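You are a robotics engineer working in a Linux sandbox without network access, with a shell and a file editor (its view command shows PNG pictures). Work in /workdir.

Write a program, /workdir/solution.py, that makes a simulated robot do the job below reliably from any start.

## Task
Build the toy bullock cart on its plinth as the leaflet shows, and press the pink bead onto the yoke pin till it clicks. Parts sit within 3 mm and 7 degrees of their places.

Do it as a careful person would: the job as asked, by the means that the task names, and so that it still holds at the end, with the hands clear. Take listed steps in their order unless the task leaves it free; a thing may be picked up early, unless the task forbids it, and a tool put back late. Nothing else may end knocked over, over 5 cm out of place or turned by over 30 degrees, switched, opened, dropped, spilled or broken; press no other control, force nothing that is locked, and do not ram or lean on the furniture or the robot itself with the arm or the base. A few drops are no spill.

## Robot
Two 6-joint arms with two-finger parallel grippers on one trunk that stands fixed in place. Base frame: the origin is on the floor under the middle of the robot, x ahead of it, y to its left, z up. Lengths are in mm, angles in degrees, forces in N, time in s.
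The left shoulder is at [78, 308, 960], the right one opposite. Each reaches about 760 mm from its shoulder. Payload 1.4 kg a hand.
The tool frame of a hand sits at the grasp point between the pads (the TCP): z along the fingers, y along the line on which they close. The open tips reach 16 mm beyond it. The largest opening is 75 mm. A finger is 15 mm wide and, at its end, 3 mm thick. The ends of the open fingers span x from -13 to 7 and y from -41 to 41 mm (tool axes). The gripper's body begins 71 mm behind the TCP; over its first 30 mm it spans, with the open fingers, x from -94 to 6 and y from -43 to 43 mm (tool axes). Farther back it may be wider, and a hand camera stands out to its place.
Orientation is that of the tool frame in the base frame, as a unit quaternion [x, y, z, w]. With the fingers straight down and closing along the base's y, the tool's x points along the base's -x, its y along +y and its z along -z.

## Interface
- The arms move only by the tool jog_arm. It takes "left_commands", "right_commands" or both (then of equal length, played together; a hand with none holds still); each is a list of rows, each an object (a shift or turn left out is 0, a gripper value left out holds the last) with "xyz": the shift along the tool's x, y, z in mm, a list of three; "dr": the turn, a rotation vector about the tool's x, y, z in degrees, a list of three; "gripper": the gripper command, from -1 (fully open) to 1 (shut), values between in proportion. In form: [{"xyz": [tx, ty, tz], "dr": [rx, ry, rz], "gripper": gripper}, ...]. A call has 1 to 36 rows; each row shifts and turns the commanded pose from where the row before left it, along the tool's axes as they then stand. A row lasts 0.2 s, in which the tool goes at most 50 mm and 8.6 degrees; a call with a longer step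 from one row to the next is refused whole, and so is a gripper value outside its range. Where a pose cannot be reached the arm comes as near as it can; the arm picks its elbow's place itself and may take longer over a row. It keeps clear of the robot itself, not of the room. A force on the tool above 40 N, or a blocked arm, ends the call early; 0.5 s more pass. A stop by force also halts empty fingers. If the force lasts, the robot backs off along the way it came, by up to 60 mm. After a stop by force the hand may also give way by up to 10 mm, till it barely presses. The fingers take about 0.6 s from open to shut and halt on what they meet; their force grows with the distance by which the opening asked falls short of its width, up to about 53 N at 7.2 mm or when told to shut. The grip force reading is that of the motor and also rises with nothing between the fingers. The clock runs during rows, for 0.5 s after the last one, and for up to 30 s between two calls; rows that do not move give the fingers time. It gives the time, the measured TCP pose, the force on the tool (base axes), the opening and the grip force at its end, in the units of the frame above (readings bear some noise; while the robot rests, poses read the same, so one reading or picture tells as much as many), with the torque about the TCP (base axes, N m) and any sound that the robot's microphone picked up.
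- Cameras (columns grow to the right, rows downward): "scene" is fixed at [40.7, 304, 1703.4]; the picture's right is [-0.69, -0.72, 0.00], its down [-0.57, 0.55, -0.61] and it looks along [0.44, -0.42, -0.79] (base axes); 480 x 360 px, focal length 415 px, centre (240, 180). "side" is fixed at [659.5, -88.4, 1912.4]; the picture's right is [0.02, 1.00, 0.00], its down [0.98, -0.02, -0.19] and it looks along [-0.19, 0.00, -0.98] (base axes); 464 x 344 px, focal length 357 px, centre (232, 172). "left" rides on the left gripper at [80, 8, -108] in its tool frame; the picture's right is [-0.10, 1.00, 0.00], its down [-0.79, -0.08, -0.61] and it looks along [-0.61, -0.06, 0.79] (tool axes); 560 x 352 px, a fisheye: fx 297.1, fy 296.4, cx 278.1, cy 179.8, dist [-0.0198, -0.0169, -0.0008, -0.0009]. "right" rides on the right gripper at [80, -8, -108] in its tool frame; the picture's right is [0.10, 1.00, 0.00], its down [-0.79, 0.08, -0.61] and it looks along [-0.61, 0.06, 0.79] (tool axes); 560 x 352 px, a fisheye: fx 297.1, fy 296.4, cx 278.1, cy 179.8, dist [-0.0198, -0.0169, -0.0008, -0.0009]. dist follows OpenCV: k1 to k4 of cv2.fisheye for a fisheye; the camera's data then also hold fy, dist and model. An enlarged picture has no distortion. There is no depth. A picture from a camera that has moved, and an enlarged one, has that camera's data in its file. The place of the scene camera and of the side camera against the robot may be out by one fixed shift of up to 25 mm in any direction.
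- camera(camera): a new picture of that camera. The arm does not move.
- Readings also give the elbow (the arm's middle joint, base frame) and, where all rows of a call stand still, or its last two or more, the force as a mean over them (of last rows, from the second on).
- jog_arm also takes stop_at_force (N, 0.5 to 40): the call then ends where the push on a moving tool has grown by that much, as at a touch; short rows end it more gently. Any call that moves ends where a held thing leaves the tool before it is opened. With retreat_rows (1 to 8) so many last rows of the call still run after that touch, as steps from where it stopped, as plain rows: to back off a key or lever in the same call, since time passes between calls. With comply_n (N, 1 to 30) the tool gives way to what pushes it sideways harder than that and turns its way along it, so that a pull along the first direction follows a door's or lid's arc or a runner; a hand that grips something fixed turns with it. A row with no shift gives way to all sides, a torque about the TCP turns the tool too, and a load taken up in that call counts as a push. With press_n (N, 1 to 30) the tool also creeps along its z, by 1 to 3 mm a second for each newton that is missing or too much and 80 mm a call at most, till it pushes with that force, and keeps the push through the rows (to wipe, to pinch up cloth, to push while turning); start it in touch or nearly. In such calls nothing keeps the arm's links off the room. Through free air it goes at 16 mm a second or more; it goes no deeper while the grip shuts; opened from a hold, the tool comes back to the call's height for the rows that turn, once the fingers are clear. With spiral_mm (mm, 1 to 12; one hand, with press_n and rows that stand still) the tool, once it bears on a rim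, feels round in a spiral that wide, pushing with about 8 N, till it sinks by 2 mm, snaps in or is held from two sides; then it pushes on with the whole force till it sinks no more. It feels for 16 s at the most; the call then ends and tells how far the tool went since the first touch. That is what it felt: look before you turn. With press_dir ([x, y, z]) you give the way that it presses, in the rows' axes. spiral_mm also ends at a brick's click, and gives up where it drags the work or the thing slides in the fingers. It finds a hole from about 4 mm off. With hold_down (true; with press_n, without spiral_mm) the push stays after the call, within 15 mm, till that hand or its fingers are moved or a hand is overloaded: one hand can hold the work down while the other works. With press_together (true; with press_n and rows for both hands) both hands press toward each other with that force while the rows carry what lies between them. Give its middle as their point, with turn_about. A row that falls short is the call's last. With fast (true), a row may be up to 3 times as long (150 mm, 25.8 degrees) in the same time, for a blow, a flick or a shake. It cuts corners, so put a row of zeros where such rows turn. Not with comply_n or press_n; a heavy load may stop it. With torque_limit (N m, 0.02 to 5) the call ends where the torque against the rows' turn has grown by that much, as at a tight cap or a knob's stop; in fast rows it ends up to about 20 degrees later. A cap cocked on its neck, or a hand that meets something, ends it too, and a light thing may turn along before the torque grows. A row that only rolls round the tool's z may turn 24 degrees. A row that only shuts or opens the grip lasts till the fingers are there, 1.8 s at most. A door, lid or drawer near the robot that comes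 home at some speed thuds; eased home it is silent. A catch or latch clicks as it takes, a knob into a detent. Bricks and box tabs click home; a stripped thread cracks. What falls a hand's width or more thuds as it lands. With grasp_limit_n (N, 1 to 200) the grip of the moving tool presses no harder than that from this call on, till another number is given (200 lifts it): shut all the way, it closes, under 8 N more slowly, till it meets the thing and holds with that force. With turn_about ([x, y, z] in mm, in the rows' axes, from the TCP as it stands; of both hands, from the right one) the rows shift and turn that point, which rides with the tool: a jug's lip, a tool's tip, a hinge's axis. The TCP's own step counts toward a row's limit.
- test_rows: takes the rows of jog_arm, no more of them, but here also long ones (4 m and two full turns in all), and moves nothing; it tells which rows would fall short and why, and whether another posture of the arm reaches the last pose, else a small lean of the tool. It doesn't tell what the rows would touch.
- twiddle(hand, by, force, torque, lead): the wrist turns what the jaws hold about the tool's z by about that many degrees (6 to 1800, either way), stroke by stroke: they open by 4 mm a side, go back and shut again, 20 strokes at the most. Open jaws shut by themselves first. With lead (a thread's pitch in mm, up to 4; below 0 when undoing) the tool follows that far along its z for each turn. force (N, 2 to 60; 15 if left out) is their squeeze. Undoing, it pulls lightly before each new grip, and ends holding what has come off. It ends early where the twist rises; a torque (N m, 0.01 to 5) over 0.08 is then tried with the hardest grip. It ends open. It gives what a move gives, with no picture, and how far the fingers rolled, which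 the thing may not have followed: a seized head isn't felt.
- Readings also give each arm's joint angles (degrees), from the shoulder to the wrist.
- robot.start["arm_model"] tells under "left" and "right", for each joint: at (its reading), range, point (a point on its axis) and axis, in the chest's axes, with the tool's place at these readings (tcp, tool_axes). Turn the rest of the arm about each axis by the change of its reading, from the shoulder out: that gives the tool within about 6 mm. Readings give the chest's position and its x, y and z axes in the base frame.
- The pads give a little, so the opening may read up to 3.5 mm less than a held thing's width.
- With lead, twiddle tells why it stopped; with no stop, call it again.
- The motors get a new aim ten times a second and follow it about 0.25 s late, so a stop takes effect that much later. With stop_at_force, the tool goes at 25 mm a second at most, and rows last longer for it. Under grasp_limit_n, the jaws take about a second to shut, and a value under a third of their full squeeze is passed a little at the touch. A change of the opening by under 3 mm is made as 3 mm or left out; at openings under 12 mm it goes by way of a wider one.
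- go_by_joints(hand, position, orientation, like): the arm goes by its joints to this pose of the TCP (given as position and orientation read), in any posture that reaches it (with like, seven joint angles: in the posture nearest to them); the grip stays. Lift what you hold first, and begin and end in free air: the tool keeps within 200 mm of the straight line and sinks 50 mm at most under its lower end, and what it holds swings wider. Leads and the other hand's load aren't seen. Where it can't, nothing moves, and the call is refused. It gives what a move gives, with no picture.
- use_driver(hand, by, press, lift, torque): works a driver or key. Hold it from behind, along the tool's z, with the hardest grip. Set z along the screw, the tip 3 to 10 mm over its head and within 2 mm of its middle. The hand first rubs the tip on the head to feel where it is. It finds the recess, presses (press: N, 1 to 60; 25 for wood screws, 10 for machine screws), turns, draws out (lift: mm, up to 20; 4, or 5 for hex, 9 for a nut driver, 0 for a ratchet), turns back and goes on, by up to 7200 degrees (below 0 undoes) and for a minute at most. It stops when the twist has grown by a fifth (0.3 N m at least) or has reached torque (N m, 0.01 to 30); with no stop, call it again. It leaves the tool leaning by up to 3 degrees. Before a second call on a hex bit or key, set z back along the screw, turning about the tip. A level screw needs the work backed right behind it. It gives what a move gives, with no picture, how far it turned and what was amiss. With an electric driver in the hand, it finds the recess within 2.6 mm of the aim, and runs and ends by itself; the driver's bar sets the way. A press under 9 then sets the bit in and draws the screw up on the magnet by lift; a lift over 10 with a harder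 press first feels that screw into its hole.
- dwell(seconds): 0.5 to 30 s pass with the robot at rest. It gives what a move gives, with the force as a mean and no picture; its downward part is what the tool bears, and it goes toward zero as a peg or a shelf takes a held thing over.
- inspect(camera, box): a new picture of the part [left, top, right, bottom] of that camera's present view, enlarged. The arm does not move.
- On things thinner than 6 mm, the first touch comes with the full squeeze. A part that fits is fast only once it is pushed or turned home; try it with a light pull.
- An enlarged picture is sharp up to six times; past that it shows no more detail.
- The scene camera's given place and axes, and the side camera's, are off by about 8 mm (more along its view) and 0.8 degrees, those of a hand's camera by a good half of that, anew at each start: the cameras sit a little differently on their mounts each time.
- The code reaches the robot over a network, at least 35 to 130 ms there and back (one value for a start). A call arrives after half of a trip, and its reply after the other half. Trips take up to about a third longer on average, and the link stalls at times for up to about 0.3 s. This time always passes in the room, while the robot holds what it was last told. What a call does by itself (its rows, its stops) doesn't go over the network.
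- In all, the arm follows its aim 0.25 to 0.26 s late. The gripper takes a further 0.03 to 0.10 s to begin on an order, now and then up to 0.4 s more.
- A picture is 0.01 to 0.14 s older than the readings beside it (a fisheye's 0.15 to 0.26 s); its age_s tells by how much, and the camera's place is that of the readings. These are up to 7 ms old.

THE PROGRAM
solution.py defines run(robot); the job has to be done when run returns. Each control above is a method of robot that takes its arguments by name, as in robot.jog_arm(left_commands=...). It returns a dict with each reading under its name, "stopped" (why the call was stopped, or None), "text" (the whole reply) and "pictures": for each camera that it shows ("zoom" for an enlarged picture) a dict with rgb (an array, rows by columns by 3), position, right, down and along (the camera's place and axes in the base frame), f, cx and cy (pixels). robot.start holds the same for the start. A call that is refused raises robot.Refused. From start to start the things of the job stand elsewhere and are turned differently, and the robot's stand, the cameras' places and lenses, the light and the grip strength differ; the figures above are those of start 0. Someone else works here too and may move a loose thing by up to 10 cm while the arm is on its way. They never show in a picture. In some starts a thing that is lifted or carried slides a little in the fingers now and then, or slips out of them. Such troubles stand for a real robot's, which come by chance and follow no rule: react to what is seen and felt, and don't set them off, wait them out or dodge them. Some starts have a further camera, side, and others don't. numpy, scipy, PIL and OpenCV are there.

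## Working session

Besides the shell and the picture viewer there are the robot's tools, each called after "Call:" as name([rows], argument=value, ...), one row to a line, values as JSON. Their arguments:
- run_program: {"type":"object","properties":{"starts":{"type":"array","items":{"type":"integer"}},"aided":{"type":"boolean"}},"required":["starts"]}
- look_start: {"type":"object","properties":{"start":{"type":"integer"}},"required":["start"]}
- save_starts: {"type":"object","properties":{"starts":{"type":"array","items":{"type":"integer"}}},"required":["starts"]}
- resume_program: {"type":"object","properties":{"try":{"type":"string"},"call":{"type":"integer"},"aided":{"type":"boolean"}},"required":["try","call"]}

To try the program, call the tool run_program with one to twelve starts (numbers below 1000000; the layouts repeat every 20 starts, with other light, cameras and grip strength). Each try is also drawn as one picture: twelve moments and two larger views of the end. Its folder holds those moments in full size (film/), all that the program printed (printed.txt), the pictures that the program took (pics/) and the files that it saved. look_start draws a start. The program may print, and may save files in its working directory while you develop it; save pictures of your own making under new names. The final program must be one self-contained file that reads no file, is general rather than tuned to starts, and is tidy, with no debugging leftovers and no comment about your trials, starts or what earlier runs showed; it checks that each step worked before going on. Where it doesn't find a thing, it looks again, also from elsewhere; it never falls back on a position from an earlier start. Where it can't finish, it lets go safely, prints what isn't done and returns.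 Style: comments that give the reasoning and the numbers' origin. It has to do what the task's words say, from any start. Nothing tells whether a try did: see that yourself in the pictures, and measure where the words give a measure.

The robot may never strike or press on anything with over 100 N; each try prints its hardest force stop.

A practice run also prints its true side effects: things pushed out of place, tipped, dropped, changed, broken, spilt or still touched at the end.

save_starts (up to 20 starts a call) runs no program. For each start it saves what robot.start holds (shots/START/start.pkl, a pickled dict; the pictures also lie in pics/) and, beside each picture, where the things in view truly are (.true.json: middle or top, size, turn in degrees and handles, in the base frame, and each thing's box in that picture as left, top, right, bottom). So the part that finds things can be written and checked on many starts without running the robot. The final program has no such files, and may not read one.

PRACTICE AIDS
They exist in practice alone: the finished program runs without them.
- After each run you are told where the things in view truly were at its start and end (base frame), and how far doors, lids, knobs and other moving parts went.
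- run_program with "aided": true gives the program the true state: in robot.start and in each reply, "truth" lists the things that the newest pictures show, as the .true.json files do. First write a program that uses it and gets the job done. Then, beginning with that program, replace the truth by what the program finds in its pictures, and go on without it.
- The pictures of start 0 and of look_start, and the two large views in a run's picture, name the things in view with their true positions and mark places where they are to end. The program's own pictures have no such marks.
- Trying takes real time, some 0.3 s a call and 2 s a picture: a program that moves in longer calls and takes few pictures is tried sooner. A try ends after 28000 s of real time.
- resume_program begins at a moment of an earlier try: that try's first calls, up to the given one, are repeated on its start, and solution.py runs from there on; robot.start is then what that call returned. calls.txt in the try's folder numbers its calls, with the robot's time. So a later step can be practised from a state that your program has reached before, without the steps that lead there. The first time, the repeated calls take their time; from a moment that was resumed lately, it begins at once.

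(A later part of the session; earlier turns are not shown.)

```bash
cd /workdir && cat src/c_sight* src/d_search*
```

```text
# ---------------------------------------------------------------- belief: where things are, and how sure that is

class Node:
    """A frame that hangs on a parent frame. Its uncertain numbers are a slice of the belief's state."""

    def __init__(self, belief, name, shape=None, size=6):
        self.belief, self.name, self.shape = belief, name, shape
        self.parent, self.local = None, np.eye(4)
        self.slots = slice(len(belief.spread), len(belief.spread) + size)
        belief.spread = np.pad(belief.spread, (0, size))
        belief.nodes.append(self)

    def pose(self):
        return self.local if self.parent is None else self.parent.pose() @ self.local

    def middle(self):
        return carry(self.pose(), self.shape.middle)

    def rides_on(self, other):
        return self is other or (self.parent is not None and self.parent.rides_on(other))

    def motion(self):
        """How each number of the state turns and shifts this frame (about the base frame's origin)."""
        motion = np.zeros((6, len(self.belief.spread))) if self.parent is None else self.parent.motion()
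        if self.slots.stop > self.slots.start:
            motion[:, self.slots] += adjoint(self.pose())
        return motion

    def correct(self, step):
        self.local = self.local @ small_pose(step)

    def put(self, parent, local, degrees, mm):
        """Forgets all that was known: the frame now stands at that pose on the parent, give or take so much."""
        self.parent, self.local = parent, local
        self.belief.spread[self.slots], self.belief.spread[:, self.slots] = 0, 0
        self.loosen(degrees, mm)

    def loosen(self, degrees, mm, about=None):
        """Allows for a chance turn and shift: one figure each, or three along the parent's axes."""
        if about is None:
            about = np.zeros(3) if self.shape is None else self.shape.middle
        axes = adjoint(frame(self.local[:3, :3].T, about)) * np.r_[np.ones(3) * degrees * DEG, np.ones(3) * mm]
        self.belief.spread[self.slots, self.slots] += axes @ axes.T

    def hand_over(self, parent):
        """Hangs the frame on another parent where it stands; what is known of its pose is kept."""
        pose, change = self.pose(), np.eye(len(self.belief.spread))
        motion = self.motion() - (0 if parent is None else parent.motion())
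        change[self.slots] = adjoint(inverse(pose)) @ motion
        self.belief.spread = change @ self.belief.spread @ change.T
        self.parent, self.local = parent, pose if parent is None else inverse(parent.pose()) @ pose

    def motion_against(self, other, point):
        """As motion, but relative to another frame and about a point."""
        return adjoint(shift(-point)) @ (self.motion() - (0 if other is None else other.motion()))

    def doubt(self, other, point):
        """The covariance of one of its points relative to another frame."""
        motion = self.motion_against(other, point)[3:]
        return motion @ self.belief.spread @ motion.T


def opponent(colours):
    """Logarithmic brightness, red against green and yellow against blue. Differences ignore a colour cast."""
    return np.log(colours + 12) @ np.array([[1 / 3, 1, 0.5], [1 / 3, -1, 0.5], [1 / 3, 0, -1]], np.float32)


PAINT_TABLE = np.array(list(PAINTS.values()), np.float32)
PAINT_COLOUR = opponent(PAINT_TABLE[:, :3])


class Picture:
    """An enlarged picture; those have no distortion."""

    def __init__(self, data, camera, blur=0.8):
        self.camera, self.focal, self.centre = camera, data['f'], np.array([data['cx'], data['cy']]) - 0.5
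        self.rgb = cv2.GaussianBlur(data['rgb'].astype(np.float32), (0, 0), blur)
        self.size, self.smaller = np.array(self.rgb.shape[1::-1]), {1: self}
        # Most of a picture is plain, so the median change of colour is its grain.
        self.grain = max(1.2, np.median(np.linalg.norm(self.rgb[::5, 2::3] - self.rgb[::5, :-2:3], axis=-1)) ** 0.6 * 1.25)

    def reduced(self, size):
        if size not in self.smaller:
            small = cv2.resize(self.rgb, None, fx=1 / size, fy=1 / size, interpolation=cv2.INTER_AREA)
            cx, cy = (self.centre + 0.5) / size
            self.smaller[size] = Picture({'rgb': small, 'f': self.focal / size, 'cx': cx, 'cy': cy}, self.camera, 0.5)
        return self.smaller[size]

    def project(self, points):
        """Pixels and depths of points."""
        seen = carry(inverse(self.camera.pose()), points)
        return seen[..., :2] / np.maximum(seen[..., 2:], 1) * self.focal + self.centre, seen[..., 2]

    def rays(self, pixels):
        return unit(np.c_[(pixels - self.centre) / self.focal, np.ones(len(pixels))]) @ self.camera.pose()[:3, :3].T

    def level_points(self, pixels, height):
        """Where the rays through these pixels come down to that height."""
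        eye, rays = self.camera.pose()[:3, 3], self.rays(pixels)
        return eye + rays * (height - eye[2]) / np.minimum(rays[:, 2:], -0.05)

    def holds(self, pixels, margin=0):
        return np.all((pixels >= margin) & (pixels <= self.size - 1 - margin), -1)

    def may_show(self, thing):
        pixel, depth = self.project(thing.middle())
        reach = thing.shape.reach
        return depth > -reach and (depth < 1.5 * reach or self.holds(pixel, -1.5 * self.focal * reach / depth))


def sample(image, pixels):
    pixels = pixels.astype(np.float32)
    return cv2.remap(image, pixels[..., 0], pixels[..., 1], cv2.INTER_LINEAR, borderMode=cv2.BORDER_REPLICATE)


class Edges:
    """The edge points of one thing that should show in a picture, with the paints on their two sides."""

    REACH = 9       # pixels searched on either side

    def __init__(self, picture, thing, stage, number, count):
        self.picture, self.thing, self.middle = picture, thing, thing.middle()
        pose, camera = thing.pose(), picture.camera.pose()
        eye = camera[:3, 3]
        points, tangents, shows, lengths = thing.shape.outline(carry(inverse(pose), eye))
        index = np.flatnonzero(shows)
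        points = carry(pose, points[index])
        pixels, depths = picture.project(points)
        runs = picture.project(points + 0.1 * tangents[index] @ pose[:3, :3].T)[0] - pixels
        lengths = 10 * np.linalg.norm(runs, axis=1) * lengths[index] * (picture.holds(pixels, 4) & (depths > 30))
        keep = thing.shape.lots[index] < lengths / max(3, lengths.sum() / count)
        index, points, pixels, depths = index[keep], points[keep], pixels[keep], depths[keep]
        normals = unit(runs[keep][:, ::-1] * [1, -1])

        # One ray through each point tells whether it is hidden, one on either side what lies there.
        hits = stage.cast(picture.rays(np.vstack([pixels, pixels - 1.3 * normals, pixels + 1.3 * normals])))
        distance, owner, paint, facing = (hit.reshape(3, len(points), *hit.shape[1:]) for hit in hits)
        behind = distance - np.linalg.norm(points - eye, axis=1)
        slack = 1 + 8 * depths / picture.focal
        own = (owner[1:] == number) & (abs(behind[1:]) < 2.5 * slack)
        differs = (paint[1] != paint[2]) | (dot(facing[1], facing[2]) < np.cos(28 * DEG)) | (own[0] != own[1])
        keep = (behind[0] > -0.6) & own.any(0) & differs & np.all(own | (behind[1:] > -slack), 0)
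        self.index, self.points, self.pixels, self.normals = index[keep], points[keep], pixels[keep], normals[keep]
        self.paints, self.scale = paint[1:, keep], picture.focal / depths[keep]
        self.outward = (own[0] * 1.0 - own[1])[keep]

        # How each point moves in the picture, and along its normal, as the thing turns about its middle and shifts.
        slope = np.dstack([np.tile(np.eye(2), (len(self), 1, 1)), (picture.centre - self.pixels) / picture.focal])
        slope = slope * self.scale[:, None, None] @ camera[:3, :3].T
        self.flow = np.dstack([np.cross((self.points - self.middle)[:, None], slope), slope])
        self.rows = (self.normals[..., None] * self.flow).sum(1)
        self.jump = PAINT_COLOUR[self.paints[1]] - PAINT_COLOUR[self.paints[0]]
        self.vary = np.sqrt((PAINT_TABLE[self.paints, 3:] ** 2).sum(0))
        self.plain = (self.paints[0] == self.paints[1])      # a mere crease may not show at all
        self.vary[self.plain] = 0.5, 0.15
        self.worth = np.where(self.plain, 0.25, 1.0)

    def __len__(self):
        return len(self.points)

    def likeness(self, jumps):
        """From 0 to 1: how like the expected edge these changes of colour are (points, candidates, 3)."""
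        hue, expected = jumps[..., 1:], self.jump[:, None, 1:]
        # Glare and shade wash hues out, so a good part of the expected change of hue is enough.
        share = np.clip(dot(hue, expected) / (dot(expected, expected) + 1e-6), 0.45, 1.1)
        miss = hue - share[..., None] * expected
        odd = dot(miss, miss) / self.vary[:, 1:] ** 2 + ((jumps[..., 0] - 0.8 * self.jump[:, :1]) / self.vary[:, :1]) ** 2
        strength = jumps[..., 0] ** 2 + 2 * dot(hue, hue)
        faint = 0.004 + 0.03 * (self.jump[:, :1] ** 2 + 2 * dot(expected, expected)) * (self.paints.min(0) > 0)[:, None]
        return strength / (strength + faint) / (1 + odd / 6) ** 3

    def measure(self):
        """Finds, along each normal, the places where the colour changes fastest."""
        offsets = np.arange(-self.REACH - 2, self.REACH + 3)
        line = self.pixels[:, None] + offsets[:, None] * self.normals[:, None]
        sideways = (self.normals[:, ::-1] * [1.2, -1.2])[:, None]
        colours = sum(sample(self.picture.rgb, line + k * sideways) for k in (-1, 0, 1)) / 3
        change = colours[:, 2:] - colours[:, :-2]
        grey = change.mean(-1, keepdims=True)
        change = np.linalg.norm(grey + 1.5 * (change - grey), axis=-1)
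        before, here, after = change[:, :-2], change[:, 1:-1], change[:, 2:]
        peak = (here > before) & (here >= after) & self.picture.holds(line[:, 2:-2], 2)
        self.places = offsets[2:-2] + peak * 0.5 * (after - before) / np.maximum(2 * here - before - after, 1e-6)
        colours = opponent(colours)
        self.weights = peak * self.likeness(colours[:, 4:] - colours[:, :-4]) / (1 + (4 * self.picture.grain / (here + 0.01)) ** 4)

    def evidence(self, move, blur):
        """What the edges found near the places expected after that move say, as information matrix and vector."""
        miss = self.places - (self.rows @ move)[:, None]
        chances = self.weights * np.exp(-0.5 * (miss / blur) ** 2)
        total = chances.sum(1)
        self.found, self.trust = dot(chances, self.places) / (total + 1e-9), total / (total + 0.08)
        self.support = self.trust @ self.worth / self.worth.sum()
        # The model's own faults don't average out, so many points count for no more than forty.
        weights = self.trust * np.sqrt(self.worth) / (0.25 * blur ** 2 + (0.12 * self.scale) ** 2) * min(1, 40 / len(self))
        return self.weigh(weights, self.found)

    def weigh(self, weights, offsets):
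        # Blur makes an outline half a pixel too fat or thin, and a model's size is known to 0.7 % only;
        # neither must be taken for nearness.
        rows = np.c_[self.rows, 0.5 * self.outward, 0.007 * dot(self.normals, self.pixels - self.pixels.mean(0))]
        matrix, vector = rows.T * weights @ rows, rows.T * weights @ offsets
        tie = matrix[:6, 6:] @ np.linalg.inv(matrix[6:, 6:] + np.eye(2))
        matrix, vector = matrix[:6, :6] - tie @ matrix[6:, :6], vector[:6] - tie @ vector[6:]
        # Nor does any outline tell a pose better than to 0.1 mm, and 0.25 mm at its ends.
        seen = self.points.mean(0)
        faults = adjoint(shift(seen - self.middle)) * np.repeat([0.25 / np.linalg.norm(self.points - seen, axis=1).max(), 0.1], 3)
        damp = np.linalg.inv(np.eye(6) + matrix @ faults @ faults.T)
        return damp @ matrix, damp @ vector

    def agreement(self, colours, moves, step):
        """How much of the outline meets edges in a blurred picture, for each set of moves (points, sets, 2)."""
        pixels, across = self.pixels[:, None] + moves, (0.7 * step + 1) * self.normals[:, None]
        scores = self.likeness(sample(colours, pixels + across) - sample(colours, pixels - across))
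        return self.worth @ np.where(self.picture.holds(pixels), scores, 0.15)


class Belief:
    """One Kalman filter over the poses of all things, hands and cameras, fed with the edges in pictures."""

    GOOD, FAIR = 0.62, 0.4      # outlines that fit have 0.6 to 0.9 of their edges found, false ones mostly under 0.35

    def __init__(self):
        self.nodes, self.spread = [], np.zeros((0, 0))
        self.scenery = []       # all that has a shape and a known place

    def correct(self, step):
        for node in self.nodes:
            if step[node.slots].any():
                node.correct(step[node.slots])

    def remember(self):
        return [(node, dict(vars(node))) for node in self.nodes], self.spread.copy(), list(self.scenery)

    def restore(self, memory):
        for node, state in memory[0]:
            vars(node).update(state)
        self.spread, self.scenery = memory[1].copy(), list(memory[2])

    def edges(self, picture, things, count):
        shown = [thing for thing in self.scenery if picture.may_show(thing)]
        stage = Stage([(thing.shape, thing.pose()) for thing in shown], picture.camera.pose()[:3, 3])
        edges = [Edges(picture, thing, stage, shown.index(thing), count) for thing in things if thing in shown]
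        return [e for e in edges if e.worth.sum() >= 8]

    def track(self, picture, things):
        """Corrects the belief by a picture. Returns, for each thing that should show, the share of its edges found."""
        moved = self.rough_fit(picture, things)
        moved, self.spread, edges = self.fit(picture, things, self.spread, moved,
                                             [(3.5, 3, 2.5, 2), (2.5, 1.8, 1.4), (1.5, 1.2, 1.2)], 450)
        picture.edges = edges
        return {e.thing: e.support for e in edges}

    def fit(self, picture, things, spread, moved, rounds, count):
        """An iterated Kalman update, begun that far from the prior. Each round finds the edges anew and then
        narrows down on them. Returns the whole step made in the state, the new covariance and the edges."""
        for blurs in rounds:
            edges = self.edges(picture, things, count)
            if not edges:
                self.correct(-moved)
                return 0 * moved, spread, []
            for e in edges:
                e.measure()
            motion = np.vstack([e.thing.motion_against(picture.camera, e.middle) for e in edges])
            reach = spread @ motion.T
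            doubt, start, move = motion @ reach, -motion @ moved, np.zeros(len(motion))
            for blur in blurs:
                matrix, vector = np.zeros_like(doubt), np.zeros_like(move)
                for k, e in enumerate(edges):
                    own = slice(6 * k, 6 * k + 6)
                    evidence = e.evidence(move[own], blur)
                    if e.support > self.FAIR - 0.05 * blur:
                        matrix[own, own], vector[own] = evidence
                gain = np.linalg.inv(np.eye(len(move)) + matrix @ doubt)
                pull = gain @ (vector - matrix @ start)
                move = start + doubt @ pull
            self.correct(reach @ pull - moved)
            moved = reach @ pull
        spread = spread - reach @ gain @ matrix @ reach.T
        return moved, (spread + spread.T) / 2, edges

    def rough_fit(self, picture, things):
        """Brings the outlines to within a few pixels. Returns the step made in the state.

        Each thing in turn, the plainest first, is slid over the picture as far as its doubt allows, with all
        that would have to move along. The best few places are tried out in a reduced picture."""
        moved, spread, done = np.zeros(len(self.spread)), self.spread, set()
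        edges = self.edges(picture, things, 100)
        while any(e.thing not in done for e in edges):
            leader = max((e for e in edges if e.thing not in done), key=lambda e: e.worth.sum() * np.ptp(e.pixels, axis=0).min())
            done.add(leader.thing)
            motions = {e: e.thing.motion_against(picture.camera, e.middle) for e in edges}
            slide = leader.flow.mean(0) @ motions[leader]
            doubt = slide @ spread @ slide.T
            rows = leader.rows @ motions[leader]
            scatter = np.sqrt(np.quantile(dot(rows @ spread, rows), 0.8))
            if scatter < 2.5:
                continue
            radius = min(3.5 * np.sqrt(np.linalg.eigvalsh(doubt)[-1]) + 3, 250)
            step = np.clip(radius / 11, 1.5, max(1.5, np.ptp(leader.pixels, axis=0).max() / 20, radius / 25))
            shifts = step * (np.argwhere(np.ones((2 * int(radius / step) + 1,) * 2)) - int(radius / step))
            doubt += np.eye(2) * (step / 2) ** 2
            far = dot(shifts @ np.linalg.inv(doubt), shifts)
            shifts, far = shifts[far < 14], far[far < 14]
            states = spread @ slide.T @ np.linalg.inv(doubt)
            group = []
            for e in edges:
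                own = e.flow.mean(0) @ motions[e]
                if e is leader or np.trace(own @ states @ doubt @ (own @ states).T) > 0.75 * np.trace(own @ spread @ own.T):
                    group.append(e)
            colours = opponent(cv2.GaussianBlur(picture.rgb, (0, 0), 0.45 * step))
            scores = sum(e.agreement(colours, np.swapaxes(e.flow @ (motions[e] @ states) @ shifts.T, 1, 2), step) for e in group)
            scores = scores / sum(e.worth.sum() for e in group) - 0.003 * far
            usual, top, tries = np.median(scores), scores.max(), []
            sizes = [size for size in (4, 2) if scatter > 3 * size and np.ptp(leader.pixels, axis=0).max() > 25 * size] + [1]
            group = [e.thing for e in group]
            while len(tries) < 3 and scores.max() >= top - 0.35 * (top - usual):
                best = np.argmax(scores)
                scores[np.linalg.norm(shifts - shifts[best], axis=1) < 3.5 * step] = -1
                tried = states @ shifts[best]
                self.correct(tried)
                for size in sizes:
                    tried, after, found = self.fit(picture.reduced(size), group, spread, tried, [(4, 3, 2.5, 2, 1.5)], 120)
                support = sum(e.support * e.worth.sum() for e in found) / (sum(e.worth.sum() for e in found) + 3)
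                tries.append((support - 0.003 * far[best], tried, after))
                self.correct(-tried)
                if support > self.GOOD:
                    break
            support, tried, after = max(tries, key=lambda one: one[0])
            if support > self.FAIR:
                self.correct(tried)
                moved, spread = moved + tried, after
                edges = self.edges(picture, things, 100)
        return moved


# ---------------------------------------------------------------- finding a thing whose place is unknown

class Odds:
    """For each pixel and paint: the log odds that it shows this paint and not what is known to be there."""

    CELL = 4        # the known things are drawn with one ray for so many pixels each way

    def __init__(self, picture, known):
        self.picture, self.eye = picture, picture.camera.pose()[:3, 3]
        colours = opponent(picture.rgb)
        # Each paint may be seen in plain light, in shadow or in glare.
        self.chances = np.dstack([self.chance(colours, paint, 0, 1) + 0.4 * self.chance(colours, paint, -0.6, 0.9)
                                  + 0.1 * self.chance(colours, paint, 0.45, 0.55) for paint in range(len(PAINTS))])
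        count = -(-picture.size // self.CELL)
        cells = np.stack(np.meshgrid(*[np.arange(n) for n in count]), -1).reshape(-1, 2)
        self.rays = picture.rays((cells + 0.5) * self.CELL - 0.5).reshape(*count[::-1], 3)
        self.depth, self.paint = np.full(count[::-1], 1e5), np.zeros(count[::-1], int)
        self.add(known)

    @staticmethod
    def chance(colours, paint, lighter, strength):
        usual, (light, hue) = PAINT_COLOUR[paint], 0.8 * PAINT_TABLE[paint, 3:]
        # Glare and shade change how strong a hue is far more than which hue it is.
        way, across = (unit(usual[1:]), 0.04 + 0.2 * hue) if np.linalg.norm(usual[1:]) > 0.1 else (X[:2], hue)
        axes = np.array([[1 / light, 0, 0], [0, *way / hue], [0, -way[1] / across, way[0] / across]], np.float32)
        miss = (colours - np.float32([usual[0] + lighter, *strength * usual[1:]])) @ axes.T
        return 1 / np.float32(light * hue * across) / (1 + dot(miss, miss) / 7) ** 5

    def add(self, things):
        """Takes in more known things."""
        for thing in things:
            reach = np.arcsin(min(1, thing.shape.reach / np.linalg.norm(thing.middle() - self.eye)))
            cells = np.nonzero(angle_between(self.rays, thing.middle() - self.eye) < (reach if reach < 1.5 else np.pi))
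            depth, _, paint, _ = Stage([(thing.shape, thing.pose())], self.eye).cast(self.rays[cells])
            self.paint[cells] = np.where(depth < self.depth[cells], paint, self.paint[cells])
            self.depth[cells] = np.minimum(depth, self.depth[cells])
        shares = np.eye(len(PAINTS), dtype=np.float32)[self.paint]
        shares = np.minimum(1, 4 * cv2.GaussianBlur(shares, (0, 0), 0.8))
        shares = cv2.resize(shares, None, fx=self.CELL, fy=self.CELL)[:self.picture.size[1], :self.picture.size[0]]
        # Anything may show in the room around and on the printed leaflet, so a match counts for little there.
        dull = np.where(np.isin(list(PAINTS), ('blue', 'pink', 'red', 'orange')), 0.3, 1).astype(np.float32)
        most = 3 - 2.8 * np.maximum(dull * shares[..., [PAINT_NUMBER['unknown']]], shares[..., [PAINT_NUMBER['paper']]])
        shares += 0.3 * np.isin(list(PAINTS), ('unknown', 'table'))
        self.odds = np.clip(np.log(self.chances / (shares * self.chances).max(-1, keepdims=True)), -1.5, most)
        self.blurred = {}

    def maps(self, blur):
        blur = 2.0 ** np.round(np.log2(max(blur, 0.5)))
        if blur not in self.blurred:
            self.blurred[blur] = cv2.blur(self.odds, (2 * int(1.3 * blur) + 1,) * 2)
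        return self.blurred[blur]

    def seeds(self, shape, allowed, count):
        """Points on the rays through the likeliest patches of the shape's paints."""
        height = TABLE_TOP + 4 + np.ptp(shape.points, axis=0).min() / 2
        points = self.eye + self.rays * (height - self.eye[2]) / np.minimum(self.rays[..., 2:], -0.05)
        usable = allowed(points)
        if not usable.any():
            return []
        shares = np.bincount(np.concatenate([shape.face(way)[1] for way in (100, 150, 190)]), minlength=len(PAINTS)) / 300
        odds = cv2.resize(self.odds[..., shares > 0.08].max(-1), points.shape[1::-1], interpolation=cv2.INTER_AREA)
        scale = self.picture.focal / np.median(self.picture.project(points[usable])[1]) / self.CELL
        odds = np.where(usable, cv2.GaussianBlur(odds, (0, 0), max(0.5, 0.22 * shape.reach * scale)), -9)
        seeds = []
        while len(seeds) < count and odds.max() > 0.05:
            seeds.append(points[np.unravel_index(np.argmax(odds), odds.shape)])
            odds[np.linalg.norm(points - seeds[-1], axis=-1) < 0.8 * shape.reach + 6] = -9
        return seeds

    def score(self, shape, poses, blur):
        """The odds summed over the area (mm²) that the shape would cover in each pose; blur is in mm."""
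        toward = carry(inverse(poses), self.eye[None])[:, 0] - shape.middle
        ways, which = np.unique(np.argmax(toward @ SPREAD_OUT.T, 1), return_inverse=True)
        points, paints, areas = (np.array(part)[which] for part in zip(*map(shape.face, ways)))
        points = carry(poses, points)
        pixels, depths = self.picture.project(points)
        inside = self.picture.holds(pixels)
        column, row = np.moveaxis(np.where(inside[..., None], pixels + 0.5, 0).astype(int), -1, 0)
        shows = inside & (np.linalg.norm(points - self.eye, axis=-1) < self.depth[row // self.CELL, column // self.CELL] + 8)
        return areas * np.mean(shows * self.maps(blur * self.picture.focal / np.mean(depths))[row, column, paints], 1)

    def best_poses(self, shape, turns, seed, settle, count):
        """The best few distinct poses near a seed, among those turns and small changes of them, with their scores."""
        def placed(turns, middles):
            return settle(shift(middles) @ turns @ shift(-shape.middle))

        step, random = 0.16 * shape.reach + 0.8, np.random.default_rng(0)
        grid = np.array([(x, y, 0) for x in range(-3, 4) for y in range(-3, 4) if x * x + y * y < 11]) * step
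        # Standing and lying poses differ in height; each is moved along the line of sight to the seed.
        heights = carry(placed(turns, seed), shape.middle[None])[:, 0, 2:]
        middles = self.eye + (seed - self.eye) * (heights - self.eye[2]) / (seed[2] - self.eye[2])
        poses = placed(turns[:, None], middles[:, None] + grid)
        scores = self.score(shape, poses.reshape(-1, 4, 4), step / 2).reshape(len(turns), -1)
        poses = poses[np.arange(len(turns)), scores.argmax(1)][np.argsort(-scores.max(1))[:16]]
        for size in (0.6, 0.4, 0.25, 0.15):
            changes = random.normal(size=(len(poses), 24, 3)) * size * (np.arange(24) > 0)[:, None]
            tried = placed(turn(Z, 14 * DEG * changes[..., 2]) @ frame(poses[:, None, :3, :3]),
                           carry(poses, shape.middle[None]) + step * changes * (1, 1, 0))
            scores = self.score(shape, tried.reshape(-1, 4, 4), step * size / 2).reshape(len(poses), -1)
            poses = tried[np.arange(len(poses)), scores.argmax(1)]
        best = []
        for score, pose in sorted(zip(scores.max(1), poses), key=lambda one: -one[0]):
            if len(best) < count and all(np.linalg.norm(carry(pose, shape.extremes) - carry(other, shape.extremes), axis=1).mean()
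                                         > 0.3 * shape.reach for _, other in best):
                best.append((score, pose))
        return best
```

```bash
cd /workdir && cat src/e_world* src/f_arm*
```

```text
# ---------------------------------------------------------------- the things of the job

class Kind:
    """A shape with the ways in which it comes to rest, each as its own direction that then points up (it may be put
    down in the first few, the steady ones), its number of equal positions about z, and where it can be pinched."""

    ROUND = 24

    def __init__(self, shape, rests, steady=1, folds=1, pinches=(), yaws=np.arange(0, 360, 15), flips=(0,)):
        self.shape, self.pinches, self.grasps, self.round = shape, pinches, None, folds == self.ROUND
        self.copies = np.vstack([turn(Z, np.arange(folds) * 2 * np.pi / folds) @ turn(X, flip * DEG) for flip in flips])
        rests = [inverse(along(up)) if abs(unit(up)[2]) < 1 else turn(X, np.arccos(up[2])) for up in rests]
        turns = [turn(Z, DEG * yaws[:1 if self.round and abs(rest[2, 2]) > 0.999 else None]) @ rest for rest in rests]
        self.turns, self.steady_turns = np.vstack(turns), np.vstack([some[::2] for some in turns[:steady]])


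def lying(degrees):
    """The upward direction of a turned part that lies with its top end raised by that angle."""
    return np.cos(degrees * DEG), 0, np.sin(degrees * DEG)


def pinches_round(axis, point, across, cost=0.0):
    """Pinches (point, line of closing, cost) all round a turned stretch."""
    return [(point, turn(axis, angle * DEG)[:3, :3] @ across, cost) for angle in range(0, 180, 15)]


def bar_pinches(places, height):
    """A bar is best held by two faces; if the arm can't reach so, two opposite edges will do."""
    return [((x, 0, height / 2), (0, np.cos(angle * DEG), np.sin(angle * DEG)), cost + extra) for x, cost in places
            for angle, extra in ((0, 0), (90, 0), (20, 5), (-20, 5), (32, 5), (-32, 5))]


def make_kinds():
    askew, bar, endless = np.arange(-18, 19, 6), [Z, Y, -Y, -Z], Kind.ROUND

    def turned(shape, rests, steady, *heights):
        return Kind(shape, rests, steady, endless, [((0, 0, z), Y, cost) for z, cost in heights])

    return {
        'leaflet': Kind(leaflet_shape(), [Z], yaws=askew),
        'left tray': Kind(left_tray_shape(), [Z], yaws=askew),
        'right tray': Kind(right_tray_shape(), [Z], yaws=askew),
        'plinth': Kind(plinth_shape(), [Z], 1, 1, pinches_round(Z, (BED_X + PEG_X, 0, 61), Y), np.arange(0, 360, 10)),
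        'bullock': Kind(bullock_shape(), [Z, Y, -Y, (-0.79, 0, 0.62)], 3, 1,
                        [pinch for x in (-12, -3, 8) for pinch in pinches_round(X, (x, 0, BACK), Y)]),
        'bed': Kind(bed_shape(), [(-0.09, 0, 1), Z, -Z], 1, 1, [((x, 0, DECK / 2), Y, 0) for x in (-20, 20)]
                    + [pinch for y in (-46, 46) for pinch in pinches_round(Y, (0, y, AXLE_Z), X, 3)]),
        'wheel': Kind(wheel_shape(), [lying(80), lying(-80), X], 2, endless, [((37, 0, 0), Z, 0)], flips=(0, 180)),
        'linchpin': turned(linchpin_shape(), [lying(0), Z, -Z, lying(22)], 1, (9, 0)),
        'driver': turned(driver_shape(), [lying(0), Z, -Z], 1, (57.5, 0.3), (31, 0), (9, 0.5)),
        'churn': turned(churn_shape(), [lying(-8), Z, -Z, lying(28)], 1, (42.5, 0), (14.5, 0.3)),
        'red stake': turned(stake_shape('red'), [lying(0), Z], 1, (34, 0), (22, 0.2)),
        'yellow stake': turned(stake_shape('yellow'), [lying(0), Z], 1, (34, 0), (22, 0.2)),
        'rail': Kind(rail_shape(), bar, 3, 2, bar_pinches([(0, 0), (14, 0.5)], 8)),
        'yoke': Kind(yoke_shape(), bar, 3, 2, bar_pinches([(17, 0), (22, 0.5)], 6.7)),
        'bead': turned(bead_shape(), [lying(0), Z], 2, (9.5, 0)),
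    }


class Thing(Node):
    def __init__(self, world, name):
        self.kind = world.kinds[name]
        super().__init__(world, name, self.kind.shape)
        self.homes = []         # (tray, pose on it): where such a part is kept
        self.seats = []         # (base, pose on it): where it belongs
        self.checked = True     # false while its pose is only a guess from afar

    def jolt(self, size):
        """Allows for a push: what lies loose slides and turns; what is held or fitted may tilt, too."""
        if self.parent is None:
            level = 0.03 if self.shape.reach > 140 else 0.4
            self.loosen(size * np.array([level, level, 1]) * 150 / (60 + self.shape.reach), size * np.array([2.5, 2.5, level]))
        else:
            self.loosen(2.5 * size, 1.2 * size)


class World(Belief):
    """All things on the table, and how they are found in pictures."""

    def __init__(self):
        super().__init__()
        self.kinds, self.hands = make_kinds(), []
        self.table = Node(self, 'table')
        self.leaflet, self.left_tray, self.right_tray, self.plinth = (
            Thing(self, name) for name in ('leaflet', 'left tray', 'right tray', 'plinth'))

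        left, right, across = self.left_tray, self.right_tray, turn(Z, -90 * DEG)
        self.parts = []
        for name, tray, pose in (
                [('bed', left, shift(BED_AT) @ across)]
                + [('wheel', left, shift(place) @ along(X)) for place in WHEELS_AT]
                + [('red stake' if 0 < k < 5 else 'yellow stake', right, shift(place)) for k, place in enumerate(STAKES_AT)]
                + [('rail', right, shift(place) @ across) for place in RAILS_AT] + [('yoke', right, shift(YOKE_AT) @ across)]):
            self.parts.append(Thing(self, name))
            self.parts[-1].homes = [(tray, pose)]
        self.bed, self.racked, self.plinth_place = self.parts[0], list(self.parts), np.eye(4)
        for name, tray, holes in (('bullock', None, []), ('bullock', None, []), ('driver', right, RIGHT_HOLES),
                                  ('churn', right, RIGHT_HOLES), ('bead', None, []), ('linchpin', left, LEFT_HOLES),
                                  ('linchpin', left, LEFT_HOLES)):
            self.parts.append(Thing(self, name))
            self.parts[-1].homes = [(tray, shift(*hole, 0)) for hole in holes]

    def named(self, name):
        return [part for part in self.parts if part.name == name]

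    def forget(self, thing):
        self.scenery = [other for other in self.scenery if not other.rides_on(thing)]

    def ground(self, points):
        """The height of what lies under the points: table, tray, plinth or bed."""
        height = np.full(points.shape[:-1], float(TABLE_TOP))
        for slab, half, top in ((self.left_tray, TRAY_HALF, 0), (self.right_tray, TRAY_HALF, 0), (self.plinth, PLINTH_HALF, SLAB),
                                (self.bed, DECK_HALF, DECK)):
            if slab in self.scenery and (slab is not self.bed or slab.parent is not None):
                height[np.all(abs(carry(inverse(slab.pose()), points)[..., :2]) < half, -1)] = slab.pose()[2, 3] + top
        return height

    def settle(self, shape, poses):
        """The poses, raised or lowered till the shape just touches the ground."""
        points = carry(poses, shape.extremes)
        ground = TABLE_TOP if shape.reach > 140 else self.ground(points)
        return shift((ground - points[..., 2]).max(-1)[..., None] * Z) @ poses

    def on_table(self, points, margin=0):
        """Whether the points lie over the table, at least that far from its edges."""
        low, high = self.table.shape.points.min(0) + margin, self.table.shape.points.max(0) - margin
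        points = carry(inverse(self.table.pose()), points)
        return np.all(((points > low) & (points < high))[..., :2], -1)

    def see_table(self, pictures):
        """Takes the rectangle round all large blue patches before the robot for the table; its near edge sets the direction."""
        points = []
        for picture in pictures:
            hue = opponent(picture.reduced(2).rgb)[..., 1:]
            blue = cv2.morphologyEx(np.uint8(np.all((hue < (-0.05, -0.07)) & (hue > -0.5), -1)), cv2.MORPH_OPEN, np.ones((5, 5)))
            _, labels, sizes, _ = cv2.connectedComponentsWithStats(blue)
            for label in np.flatnonzero(sizes[1:, 4] > 0.02 * blue.size):
                patch = picture.level_points(2 * np.argwhere(labels == label + 1)[:, ::-1] + 0.5, TABLE_TOP)
                if np.mean(np.all(abs(patch[:, :2] - (600, 0)) < (250, 500), 1)) > 0.1:
                    points.append(patch)
        points = np.vstack(points)
        points = points[(abs(points[:, 0] - 550) < 350) & (abs(points[:, 1]) < 900)]
        poses = shift(0, -50, TABLE_TOP) @ turn(Z, np.arange(-10, 10, 0.5) * DEG)
        points = carry(inverse(poses), points[ConvexHull(points[:, :2]).vertices])
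        best = np.argmax(points[..., 0].min(1))
        (near, right, _), left = points[best].min(0), points[best, :, 1].max()
        self.table.shape = Shape([box('table', (near, near + 900), (right, left), (-1, 0))], 50, 100)
        self.place(self.table, None, poses[best], 0, 0)

    def place(self, thing, parent, local, degrees, mm):
        """Enters a thing as found there; a tray comes with what is racked on it."""
        thing.put(parent, local, degrees, mm)
        self.forget(thing)
        self.scenery.append(thing)
        for part in self.racked:
            if part.homes[0][0] is thing and part.parent is None and part not in self.scenery:
                self.place(part, *part.homes[0], 1.5, np.array([1.2, 1.2, 0.4]))

    def try_out(self, thing, odds, parent, local):
        """Enters a thing at a guessed pose and fits it to the picture. Returns the share of its edges found."""
        picture, large = odds.picture, thing.shape.reach > 140
        if parent is not None:
            self.place(thing, parent, local, 2, np.array([0.5, 0.5, 0.3]))
        elif large:
            self.place(thing, None, local, np.array([0.1, 0.1, 8]), np.array([40, 40, 0.1]))
        else:
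            # Near the edge of a tray it may well lean on that edge.
            uneven = np.ptp(self.ground(thing.shape.reach * SPREAD_OUT + carry(local, thing.shape.middle))) > 0
            self.place(thing, None, local, np.array([14, 14, 20] if uneven else [4, 4, 20]), np.array([25, 25, 5 if uneven else 1.2]))
        group = [other for other in self.scenery if other.rides_on(thing)]
        pixels = thing.shape.reach * picture.focal / picture.project(thing.middle())[1]
        moved = np.zeros(len(self.spread))
        for size in [size for size in (4, 2) if pixels > 25 * size]:
            moved = self.fit(picture.reduced(size), group, self.spread, moved, [(4, 3, 2.5, 2), (2.5, 2, 1.5)], 150)[0]
        _, self.spread, edges = self.fit(picture, group, self.spread, moved, [(3, 2.5, 2), (2, 1.5, 1.2)], 250)
        return sum(e.support * e.worth.sum() for e in edges) / (sum(e.worth.sum() for e in edges) + 2)

    def find(self, thing, all_odds, allowed, believed=()):
        """Seeks a thing in these pictures, at the allowed points, and enters it if it is there."""
        shape, guesses = thing.shape, []
        for odds in all_odds:
            for seed in odds.seeds(shape, allowed, 2 if shape.reach > 140 else 5):
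                guesses += [(score, odds, None, pose) for score, pose in odds.best_poses(
                    shape, thing.kind.turns, seed, lambda poses: self.settle(shape, poses), 3)]
            for base, local in [*thing.homes, *thing.seats, *believed]:
                pose = local if base is None else base.pose() @ local
                if (base is None or base in self.scenery) and allowed(carry(pose, shape.middle)):
                    guesses.append((1.2 * odds.score(shape, pose[None], 1)[0], odds, base, local))
        before, best = self.remember(), (0, None)
        for score, odds, parent, local in sorted(guesses, key=lambda guess: -guess[0])[:6]:
            if score > best[0]:
                support = self.try_out(thing, odds, parent, local)
                merit = odds.score(shape, thing.pose()[None], 0.5)[0] * support ** 3
                DEBUG.append((thing.name, score, support, merit, thing.middle()))
                if support > self.FAIR and merit > max(best[0], 0.06 * np.median([shape.face(way)[2] for way in (50, 100, 150)])):
                    best = merit, self.remember()
                self.restore(before)
        if best[0] > 0:
            self.restore(best[1])
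            for odds in all_odds:
                odds.add([other for other in self.scenery if other.rides_on(thing)])
        return best[0] > 0


DEBUG = []


# ---------------------------------------------------------------- the arms
# Joints: heading, shoulder, elbow, wrist pitch, wrist yaw, roll. The lengths are those of the robot's arm model.

UPPER_ARM, FOREARM, WRIST, TOOL = (0, 0, 264), (-60, 0, 245), (0, 0, 74), (44, 0, 166.3)
JOINT_AXES, LINKS = (Z, Y, Y, Y, -X, Z), ((20, 0, 0), UPPER_ARM, FOREARM, WRIST, (0, 0, 0), TOOL)
# The stops, less a margin. With the elbow straighter than this the hand sways for seconds, unseen by the readings.
LOWEST, HIGHEST = np.array([-120, -60, 36, -85, -80, -115]) * DEG, np.array([120, 110, 165, 85, 80, 115]) * DEG
# Friction makes a joint stop this far short of its command after a sudden step, and after a steady move (measured).
BAND, LAG = np.array([[0.26, 1.2, 0.8, 0.7, 0.6, 0.5], [0.27, 1.2, 0.95, 1.1, 0.62, 0.55]]) * DEG
SCATTER = np.array([0.3, 0.25, 0.2, 0.18, 0.12, 0.1]) * DEG         # of a small turn; the first joint also has play
TICK = 0.1 * DEG        # joints are read in such steps
OPEN = 75


def link_poses(side, joints):
    """The frames at the shoulder, elbow, wrist pitch, wrist centre (twice) and TCP."""
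    pose, poses = shift(60, 300 * side, 960), []
    for axis, link, angle in zip(JOINT_AXES, LINKS, np.moveaxis(joints, -1, 0)):
        pose = pose @ turn(axis, angle) @ shift(link)
        poses.append(pose)
    return poses


def joints_for(side, poses):
    """The joint angles that give these TCP poses, with the elbow up; NaN beyond the arm's reach."""
    x, y, z = np.moveaxis(poses[..., :3, :3], (-1, -2), (0, 1))
    wrist = TOOL[0] * -x + TOOL[2] * -z + np.moveaxis(poses[..., :3, 3] - (60, 300 * side, 960), -1, 0)
    heading = np.arctan2(wrist[1], wrist[0])
    cos, sin = np.cos(heading), np.sin(heading)
    pitch = np.arctan2(cos * z[0] + sin * z[1], z[2]) % (2 * np.pi)
    yaw = np.arcsin(np.clip(cos * z[1] - sin * z[0], -1, 1))
    roll = np.arctan2(cos * x[1] - sin * x[0], cos * y[1] - sin * y[0])
    out = np.hypot(wrist[0], wrist[1]) - LINKS[0][0] - WRIST[2] * np.sin(pitch)
    up, upper, fore = wrist[2] - WRIST[2] * np.cos(pitch), UPPER_ARM[2], np.linalg.norm(FOREARM)
    bend = (out ** 2 + up ** 2 - upper ** 2 - fore ** 2) / (2 * upper * fore)
    bend = np.arccos(np.where(abs(bend) < 1, bend, np.nan))
    shoulder = np.arctan2(out, up) - np.arctan2(fore * np.sin(bend), upper + fore * np.cos(bend))
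    elbow = bend - np.arctan2(FOREARM[0], FOREARM[2])
    return np.stack([heading, shoulder, elbow, pitch - shoulder - elbow, yaw, roll], -1)


def strain(joints):
    """The cost of a posture: 0 well within the joints' ranges, rising toward their ends, infinite beyond."""
    room = np.minimum(joints - LOWEST, HIGHEST - joints) / DEG
    cost = np.sum(np.clip(1 - room / (10, 10, 22, 12, 20, 14), 0, 1) ** 2, -1)
< truncated lines 255-260 >
...axes).as_matrix(), data['position'])


class Camera(Node):
    """A camera; its given place is off by a little that stays the same throughout."""

    def __init__(self, world, robot, name, hand=None):
        super().__init__(world, name)
        self.robot, self.hand, self.lens = robot, hand, robot.start['pictures'][name]
        self.mount = camera_pose(self.lens) if hand is None else inverse(hand.reading) @ camera_pose(self.lens)
        self.put(hand, self.mount, *((0.8, 16) if hand is None else (0.5, 3.5)))

    def zoom(self, points):
        """An enlarged picture that holds these points, as far as they are in view."""
        lens, size = self.lens, np.array(self.lens['rgb'].shape[1::-1])
        seen = carry(inverse(self.pose()), points)
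        off_axis = np.minimum(angle_between(seen, Z), 80 * DEG)[:, None]
        pixels = (lens['cx'], lens['cy']) + lens['f'] * unit(seen[:, :2]) * (off_axis if 'dist' in lens else np.tan(off_axis))
        low, high = np.clip(pixels.min(0), 0, size), np.clip(pixels.max(0), 0, size)
        half = np.maximum((high - low) / 2, size / 12)          # it is sharp up to six times
        middle = np.clip((low + high) / 2, half, size - half)
        data = self.robot.inspect(camera=self.name, box=[int(v) for v in (*middle - half, *middle + half)])['pictures']['zoom']
        return Picture(data, self)


class Hand(Node):
    """An arm. Its node is the true tool frame: the reading, turned and shifted about the TCP (in base axes) by an
    error of which one part lasts and one part wanders as the arm moves."""

    LASTING, WANDERING = np.repeat([3.5 * DEG, 6], 3), np.repeat([1.1 * DEG, 3.5], 3)
    SETTLE = 2      # rows of rest after a move; before that the hand still swings and pictures lag

    def __init__(self, world, robot, name):
        super().__init__(world, name, size=12)
        self.robot, self.side, self.held = robot, 1 if name == 'left' else -1, None
        self.errors, self.reading = np.zeros(12), None
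        world.spread[self.slots, self.slots] = np.diag(np.r_[self.LASTING, self.WANDERING] ** 2)
        self.fingers = [Node(world, 'finger', finger_shape(side), 0) for side in (1, -1)]
        palm = Node(world, 'palm', palm_shape(), 0)
        self.limbs = [Node(world, 'limb', Shape([rod('unknown', -np.array(link), (0, 0, 0), 50)], 30, 30), 0) for link in LINKS[1:4]]
        for node in self.fingers + [palm]:
            node.parent = self
        self.body = self.fingers + [palm] + self.limbs
        world.scenery += self.body
        world.hands.append(self)
        self.take_in(robot.start)
        self.camera = Camera(world, robot, name, self)
        self.aim, self.aim_known, self.band, self.lag = self.joints.copy(), np.zeros(6, bool), BAND.copy(), LAG.copy()

    def motion(self):
        motion = np.zeros((6, len(self.belief.spread)))
        motion[:, self.slots] = np.tile(adjoint(shift(self.local[:3, 3])), 2)
        return motion

    def correct(self, step):
        self.errors = self.errors + step
        self.local = self.true_pose(self.reading)

    def true_pose(self, reading, sign=1):
        """The true pose at a reading, or with sign -1 the reading at a true pose."""
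        error = sign * (self.errors[:6] + self.errors[6:])
        return frame(turn(error[:3])[:3, :3] @ reading[..., :3, :3], reading[..., :3, 3] + error[3:])

    def joints_for(self, poses):
        return joints_for(self.side, self.true_pose(poses, -1))

    def read(self, reading):
        """Takes a new reading of the pose. The wandering error is renewed over some 200 mm of travel."""
        if self.reading is not None:
            step = inverse(self.reading) @ reading
            self.wander(np.linalg.norm(step[:3, 3]) + 200 * np.linalg.norm(rotvec(step)))
        self.reading, self.local = reading, self.true_pose(reading)

    def wander(self, travel):
        keep, slots, spread = np.exp(-travel / 200), slice(self.slots.start + 6, self.slots.stop), self.belief.spread
        spread[slots] *= keep
        spread[:, slots] *= keep
        spread[slots, slots] += np.diag(self.WANDERING ** 2 * (1 - keep ** 2))
        self.errors = self.errors * np.repeat([1, keep], 6)

    def take_in(self, reply):
        """Takes the pose from the joints' readings; the reading of the pose itself has more noise."""
        heading, shoulder, _, elbow, pitch, yaw, roll = np.array(reply[self.name + '_joint angles']) * DEG
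        self.joints = np.array([-self.side * heading, shoulder, elbow, pitch, self.side * (yaw - 90 * DEG), -self.side * roll])
        self.read(link_poses(self.side, self.joints)[-1])
        self.width, self.force = reply[self.name + '_grip_width'], np.array(reply[self.name + '_ft_force'])
        for finger, side in zip(self.fingers, (1, -1)):
            finger.local = shift(0, side * self.width / 2, 0)
        for limb, pose in zip(self.limbs, link_poses(self.side, self.joints)[1:]):
            limb.local = pose

    def rows(self, aims, pace):
        """Rows that take the command through these postures, straight in the joints."""
        joints = [self.aim]
        for aim in aims:
            for count in itertools.count(1):
                poses = link_poses(self.side, np.linspace(joints[-1], aim, count + 1))[-1]
                moves = inverse(poses[:-1]) @ poses[1:]
                size = max(np.linalg.norm(moves[:, :3, 3], axis=1).max() / 48, np.linalg.norm(rotvec(moves), axis=1).max() / (8.4 * DEG))
                if size < pace:
                    break
            joints += list(np.linspace(joints[-1], aim, count + 1)[1:])
        poses = link_poses(self.side, np.array(joints))[-1]
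        moves = inverse(poses[:-1]) @ poses[1:]
        return [{'xyz': xyz, 'dr': dr} for xyz, dr in zip(moves[:, :3, 3].tolist(), (rotvec(moves) / DEG).tolist())]

    def send(self, rows, **options):
        """Plays rows; tells why they were stopped, if they were."""
        for first in range(0, len(rows), 36):
            try:
                self.reply = self.robot.jog_arm(**{self.name + '_commands': rows[first:first + 36]}, **options)
            except self.robot.Refused as refusal:
                raise Trouble(f'a move was refused: {refusal}')
            for hand in self.belief.hands:      # an arm at rest creeps, too
                hand.take_in(self.reply)
            stopped = self.reply['stopped']
            if stopped or 'press_n' in options:       # the robot has set the command by itself
                self.aim, self.aim_known = self.joints.copy(), np.zeros(6, bool)
            if stopped and 'left the tool' in stopped and rows != [{}] * 3:
                self.send([{}] * 3)     # gives the fingers the time to show it
            for hand in self.belief.hands:
                hand.check_hold()
            if stopped:
                return stopped

    def check_hold(self):
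        """Fingers that lose a part shut all the way."""
        if self.held is not None and self.width < 1.5:
            part, self.held = self.held, None
            part.hand_over(None)
            part.local, part.checked = self.belief.settle(part.shape, part.local), False
            raise Trouble(f'the {part.name} slipped out of the {self.name} hand')

    def go(self, path, pace=1.0, opening=None, free=True):
        """Goes through these postures. Each joint's command leads by what friction takes in its direction, and by
        nothing where it is to stand; at a slow pace that lead is taken up first, so that the joints start together."""
        aims, last, far = [self.aim], self.joints, np.sum(abs(np.diff([self.joints, *path], axis=0))) > 15 * DEG
        for joints in path:
            change = joints - last
            ways = np.sign(change) * (abs(change) > TICK)
            if pace < 1 and np.any(abs(last + 0.9 * ways * self.band - aims[-1]) > 0.6 * self.band):
                aims.append(last + 0.9 * ways * self.band)
            aims.append(joints + ways * self.lag)
            last = joints
        rows = self.rows(aims[1:], pace) + [{} for _ in range(self.SETTLE if far else 1)]
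        if opening is not None:
            rows[0]['gripper'] = 1 - 2 * opening / OPEN
        self.aim = aims[-1]
        stopped = self.send(rows)
        if stopped:
            raise Trouble(f'the {self.name} arm was {stopped}')
        if free:
            self.learn_friction(self.lag, LAG, ways * (abs(change) > 3 * TICK), last - self.joints, 0.25)

    def learn_friction(self, band, usual, ways, miss, gain):
        """A joint that falls short has its command elsewhere than reckoned, or a wider band."""
        self.aim = self.aim - abs(ways) * np.where(self.aim_known, gain, 0.8) * miss
        band[:] = np.clip(band + 0.3 * gain * self.aim_known * ways * miss, 0.7 * usual, 1.6 * usual)
        self.aim_known |= ways != 0

    def nudge(self, change):
        """Turns some joints a little while friction holds the rest. From rest a joint jumps by half a degree at least,
        so smaller turns are made by a pulse of one row: the drive passes on 0.6 of that, and the joint makes 0.7 of
        what lies beyond its band."""
        start, ways, small = self.joints, np.sign(change), abs(change) < 0.65 * DEG
        change = np.where(small, change, change - 0.15 * DEG * ways)        # going too far would cost more
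        lead = np.where(small, (change / 0.7 + ways * self.band) / 0.6, change + ways * self.band)
        aims = [start + lead, start + ~small * lead, start + ~small * change]
        if np.any(abs(self.aim - start) > 0.5 * self.band):
            aims.insert(0, start)
        rows = self.rows(aims, 1)
        self.aim = aims[-1]
        self.send(rows)
        miss = start + change - self.joints + 0.5 * TICK * ways * (self.joints == start)
        self.learn_friction(self.band, BAND, ways, miss / np.where(small, 0.7, 1), np.where(small, 0.45, 0.25))

    def line(self, start, end):
        """Postures along the straight line between two true poses."""
        count = int(np.linalg.norm(end[:3, 3] - start[:3, 3]) / 30) + 1
        shares = np.arange(1, count + 1) / count
        path = self.joints_for(shift(np.outer(shares, end[:3, 3] - start[:3, 3])) @ start @ turn(rotvec(inverse(start) @ end), shares))
        # Planning keeps a margin that may be used up here.
        if not np.all((path > LOWEST - np.array([3, 3, 10, 3, 6, 3]) * DEG) & (path < HIGHEST + 3 * DEG)):
            raise Trouble(f'the {self.name} arm does not reach')
        return list(path)

    def slide(self, *poses, pace=0.6, **options):
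        """Goes to true poses in straight lines."""
        self.go(sum(map(self.line, (self.pose(), *poses), poses), []), pace, **options)

    def rates(self, points):
        """How points that ride on the tool move as each joint turns (joints, points, 3)."""
        places = carry(self.true_pose(link_poses(self.side, self.joints + 1e-4 * np.eye(7, 6))[-1]), points)
        return (places[:6] - places[6]) / 1e-4

    def leader(self, points, way):
        """The joint that moves these points most nearly along that line, and by how much for each radian."""
        rates = self.rates(points).mean(1)
        joint = np.argmax(abs(unit(rates[:5]) @ way))
        return joint, rates[joint] @ way

    def fewest_turns(self, points, miss, tolerance, way=None):
        """The change of joints that makes up for the miss of these points best, counting the scatter and the tilt that
        each joint brings. If a way is given, the joint that leads along it is free, and only the miss across it counts."""
        rates, free = self.rates(points), [] if way is None else [self.leader(points, way)[0]]
        if way is not None:
            rates, miss = (v - ((v - v.mean(-2, keepdims=True)) @ way)[..., None] * way for v in (rates, miss))
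        best = (np.inf, None)
        for count in range(4):
            for joints in itertools.combinations([joint for joint in range(6) if joint not in free], count):
                joints, change = list(joints), np.zeros(6)
                change[joints + free] = np.linalg.lstsq(rates[joints + free].reshape(-1, miss.size).T, miss.ravel(), 1e-6)[0]
                left = np.linalg.norm(miss - np.tensordot(change, rates, 1), axis=1).max()
                if count == 0 and left < tolerance:
                    return change, True
                tilt = np.linalg.norm([change[0], change[1:4].sum(), change[4], 0.4 * change[5]]) / DEG
                scatter = ((SCATTER ** 2 + (0.15 * change) ** 2) * dot(rates, rates).mean(1) + 0.02) @ (abs(change) > TICK / 2)
                cost = left ** 2 + 0.15 * (scatter + tilt ** 2)
                if count and cost < best[0]:
                    best = cost, change
        return best[1], False

    def trim(self, points, targets, tolerance, way=None, gap=0):
        """Brings points that ride on the tool to their targets, step by step and with as few joints as will do,
        while friction holds the others. With a way (outward), they stop about that gap short of the targets, where
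        one joint alone can take them on: its path is then free of scatter. Returns how far they were moved."""
        start = carry(self.pose(), points)
        for _ in range(6):
            change, done = self.fewest_turns(points, targets - carry(self.pose(), points), tolerance, way)
            if way is not None:
                joint, rate = self.leader(points, way)
                change[joint] += gap / rate
                change[joint] *= not -gap < change[joint] * rate < 0.55 * gap
                done = done and change[joint] == 0
            log('      trim', (targets - carry(self.pose(), points)).round(1).tolist(), (change / DEG).round(2), done)
            if done:
                break
            self.nudge(change * (abs(change) > 0.3 * TICK))
        return np.linalg.norm(carry(self.pose(), points) - start, axis=1).max()

    def stab(self, points, targets, way, depth):
        """Takes the points on by the leading joint alone till they are 3 mm past the targets, then straight on."""
        joint, rate = self.leader(points, way)
        entered = self.joints + np.eye(6)[joint] * (np.mean((targets - carry(self.pose(), points)) @ way) - 3) / rate
        pose = self.true_pose(link_poses(self.side, entered)[-1])
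        end = shift(np.mean(targets - carry(pose, points), 0) - depth * way) @ pose
        self.go([entered] + self.line(pose, end), 0.12, free=False)

    def grip(self, opening):
        """Opens or shuts the fingers, once the command is back at the joints so that the arm no longer pushes."""
        rows, self.aim = self.rows([self.joints], 1), self.joints.copy()
        self.send(rows + [{'gripper': 1 - 2 * opening / OPEN}, {}])

    def press(self, way, force, seconds, **options):
        """Lets the robot push along a line."""
        return self.send([{}] * int(seconds / 0.2), press_n=force, press_dir=(way @ self.pose()[:3, :3]).tolist(), **options)
```

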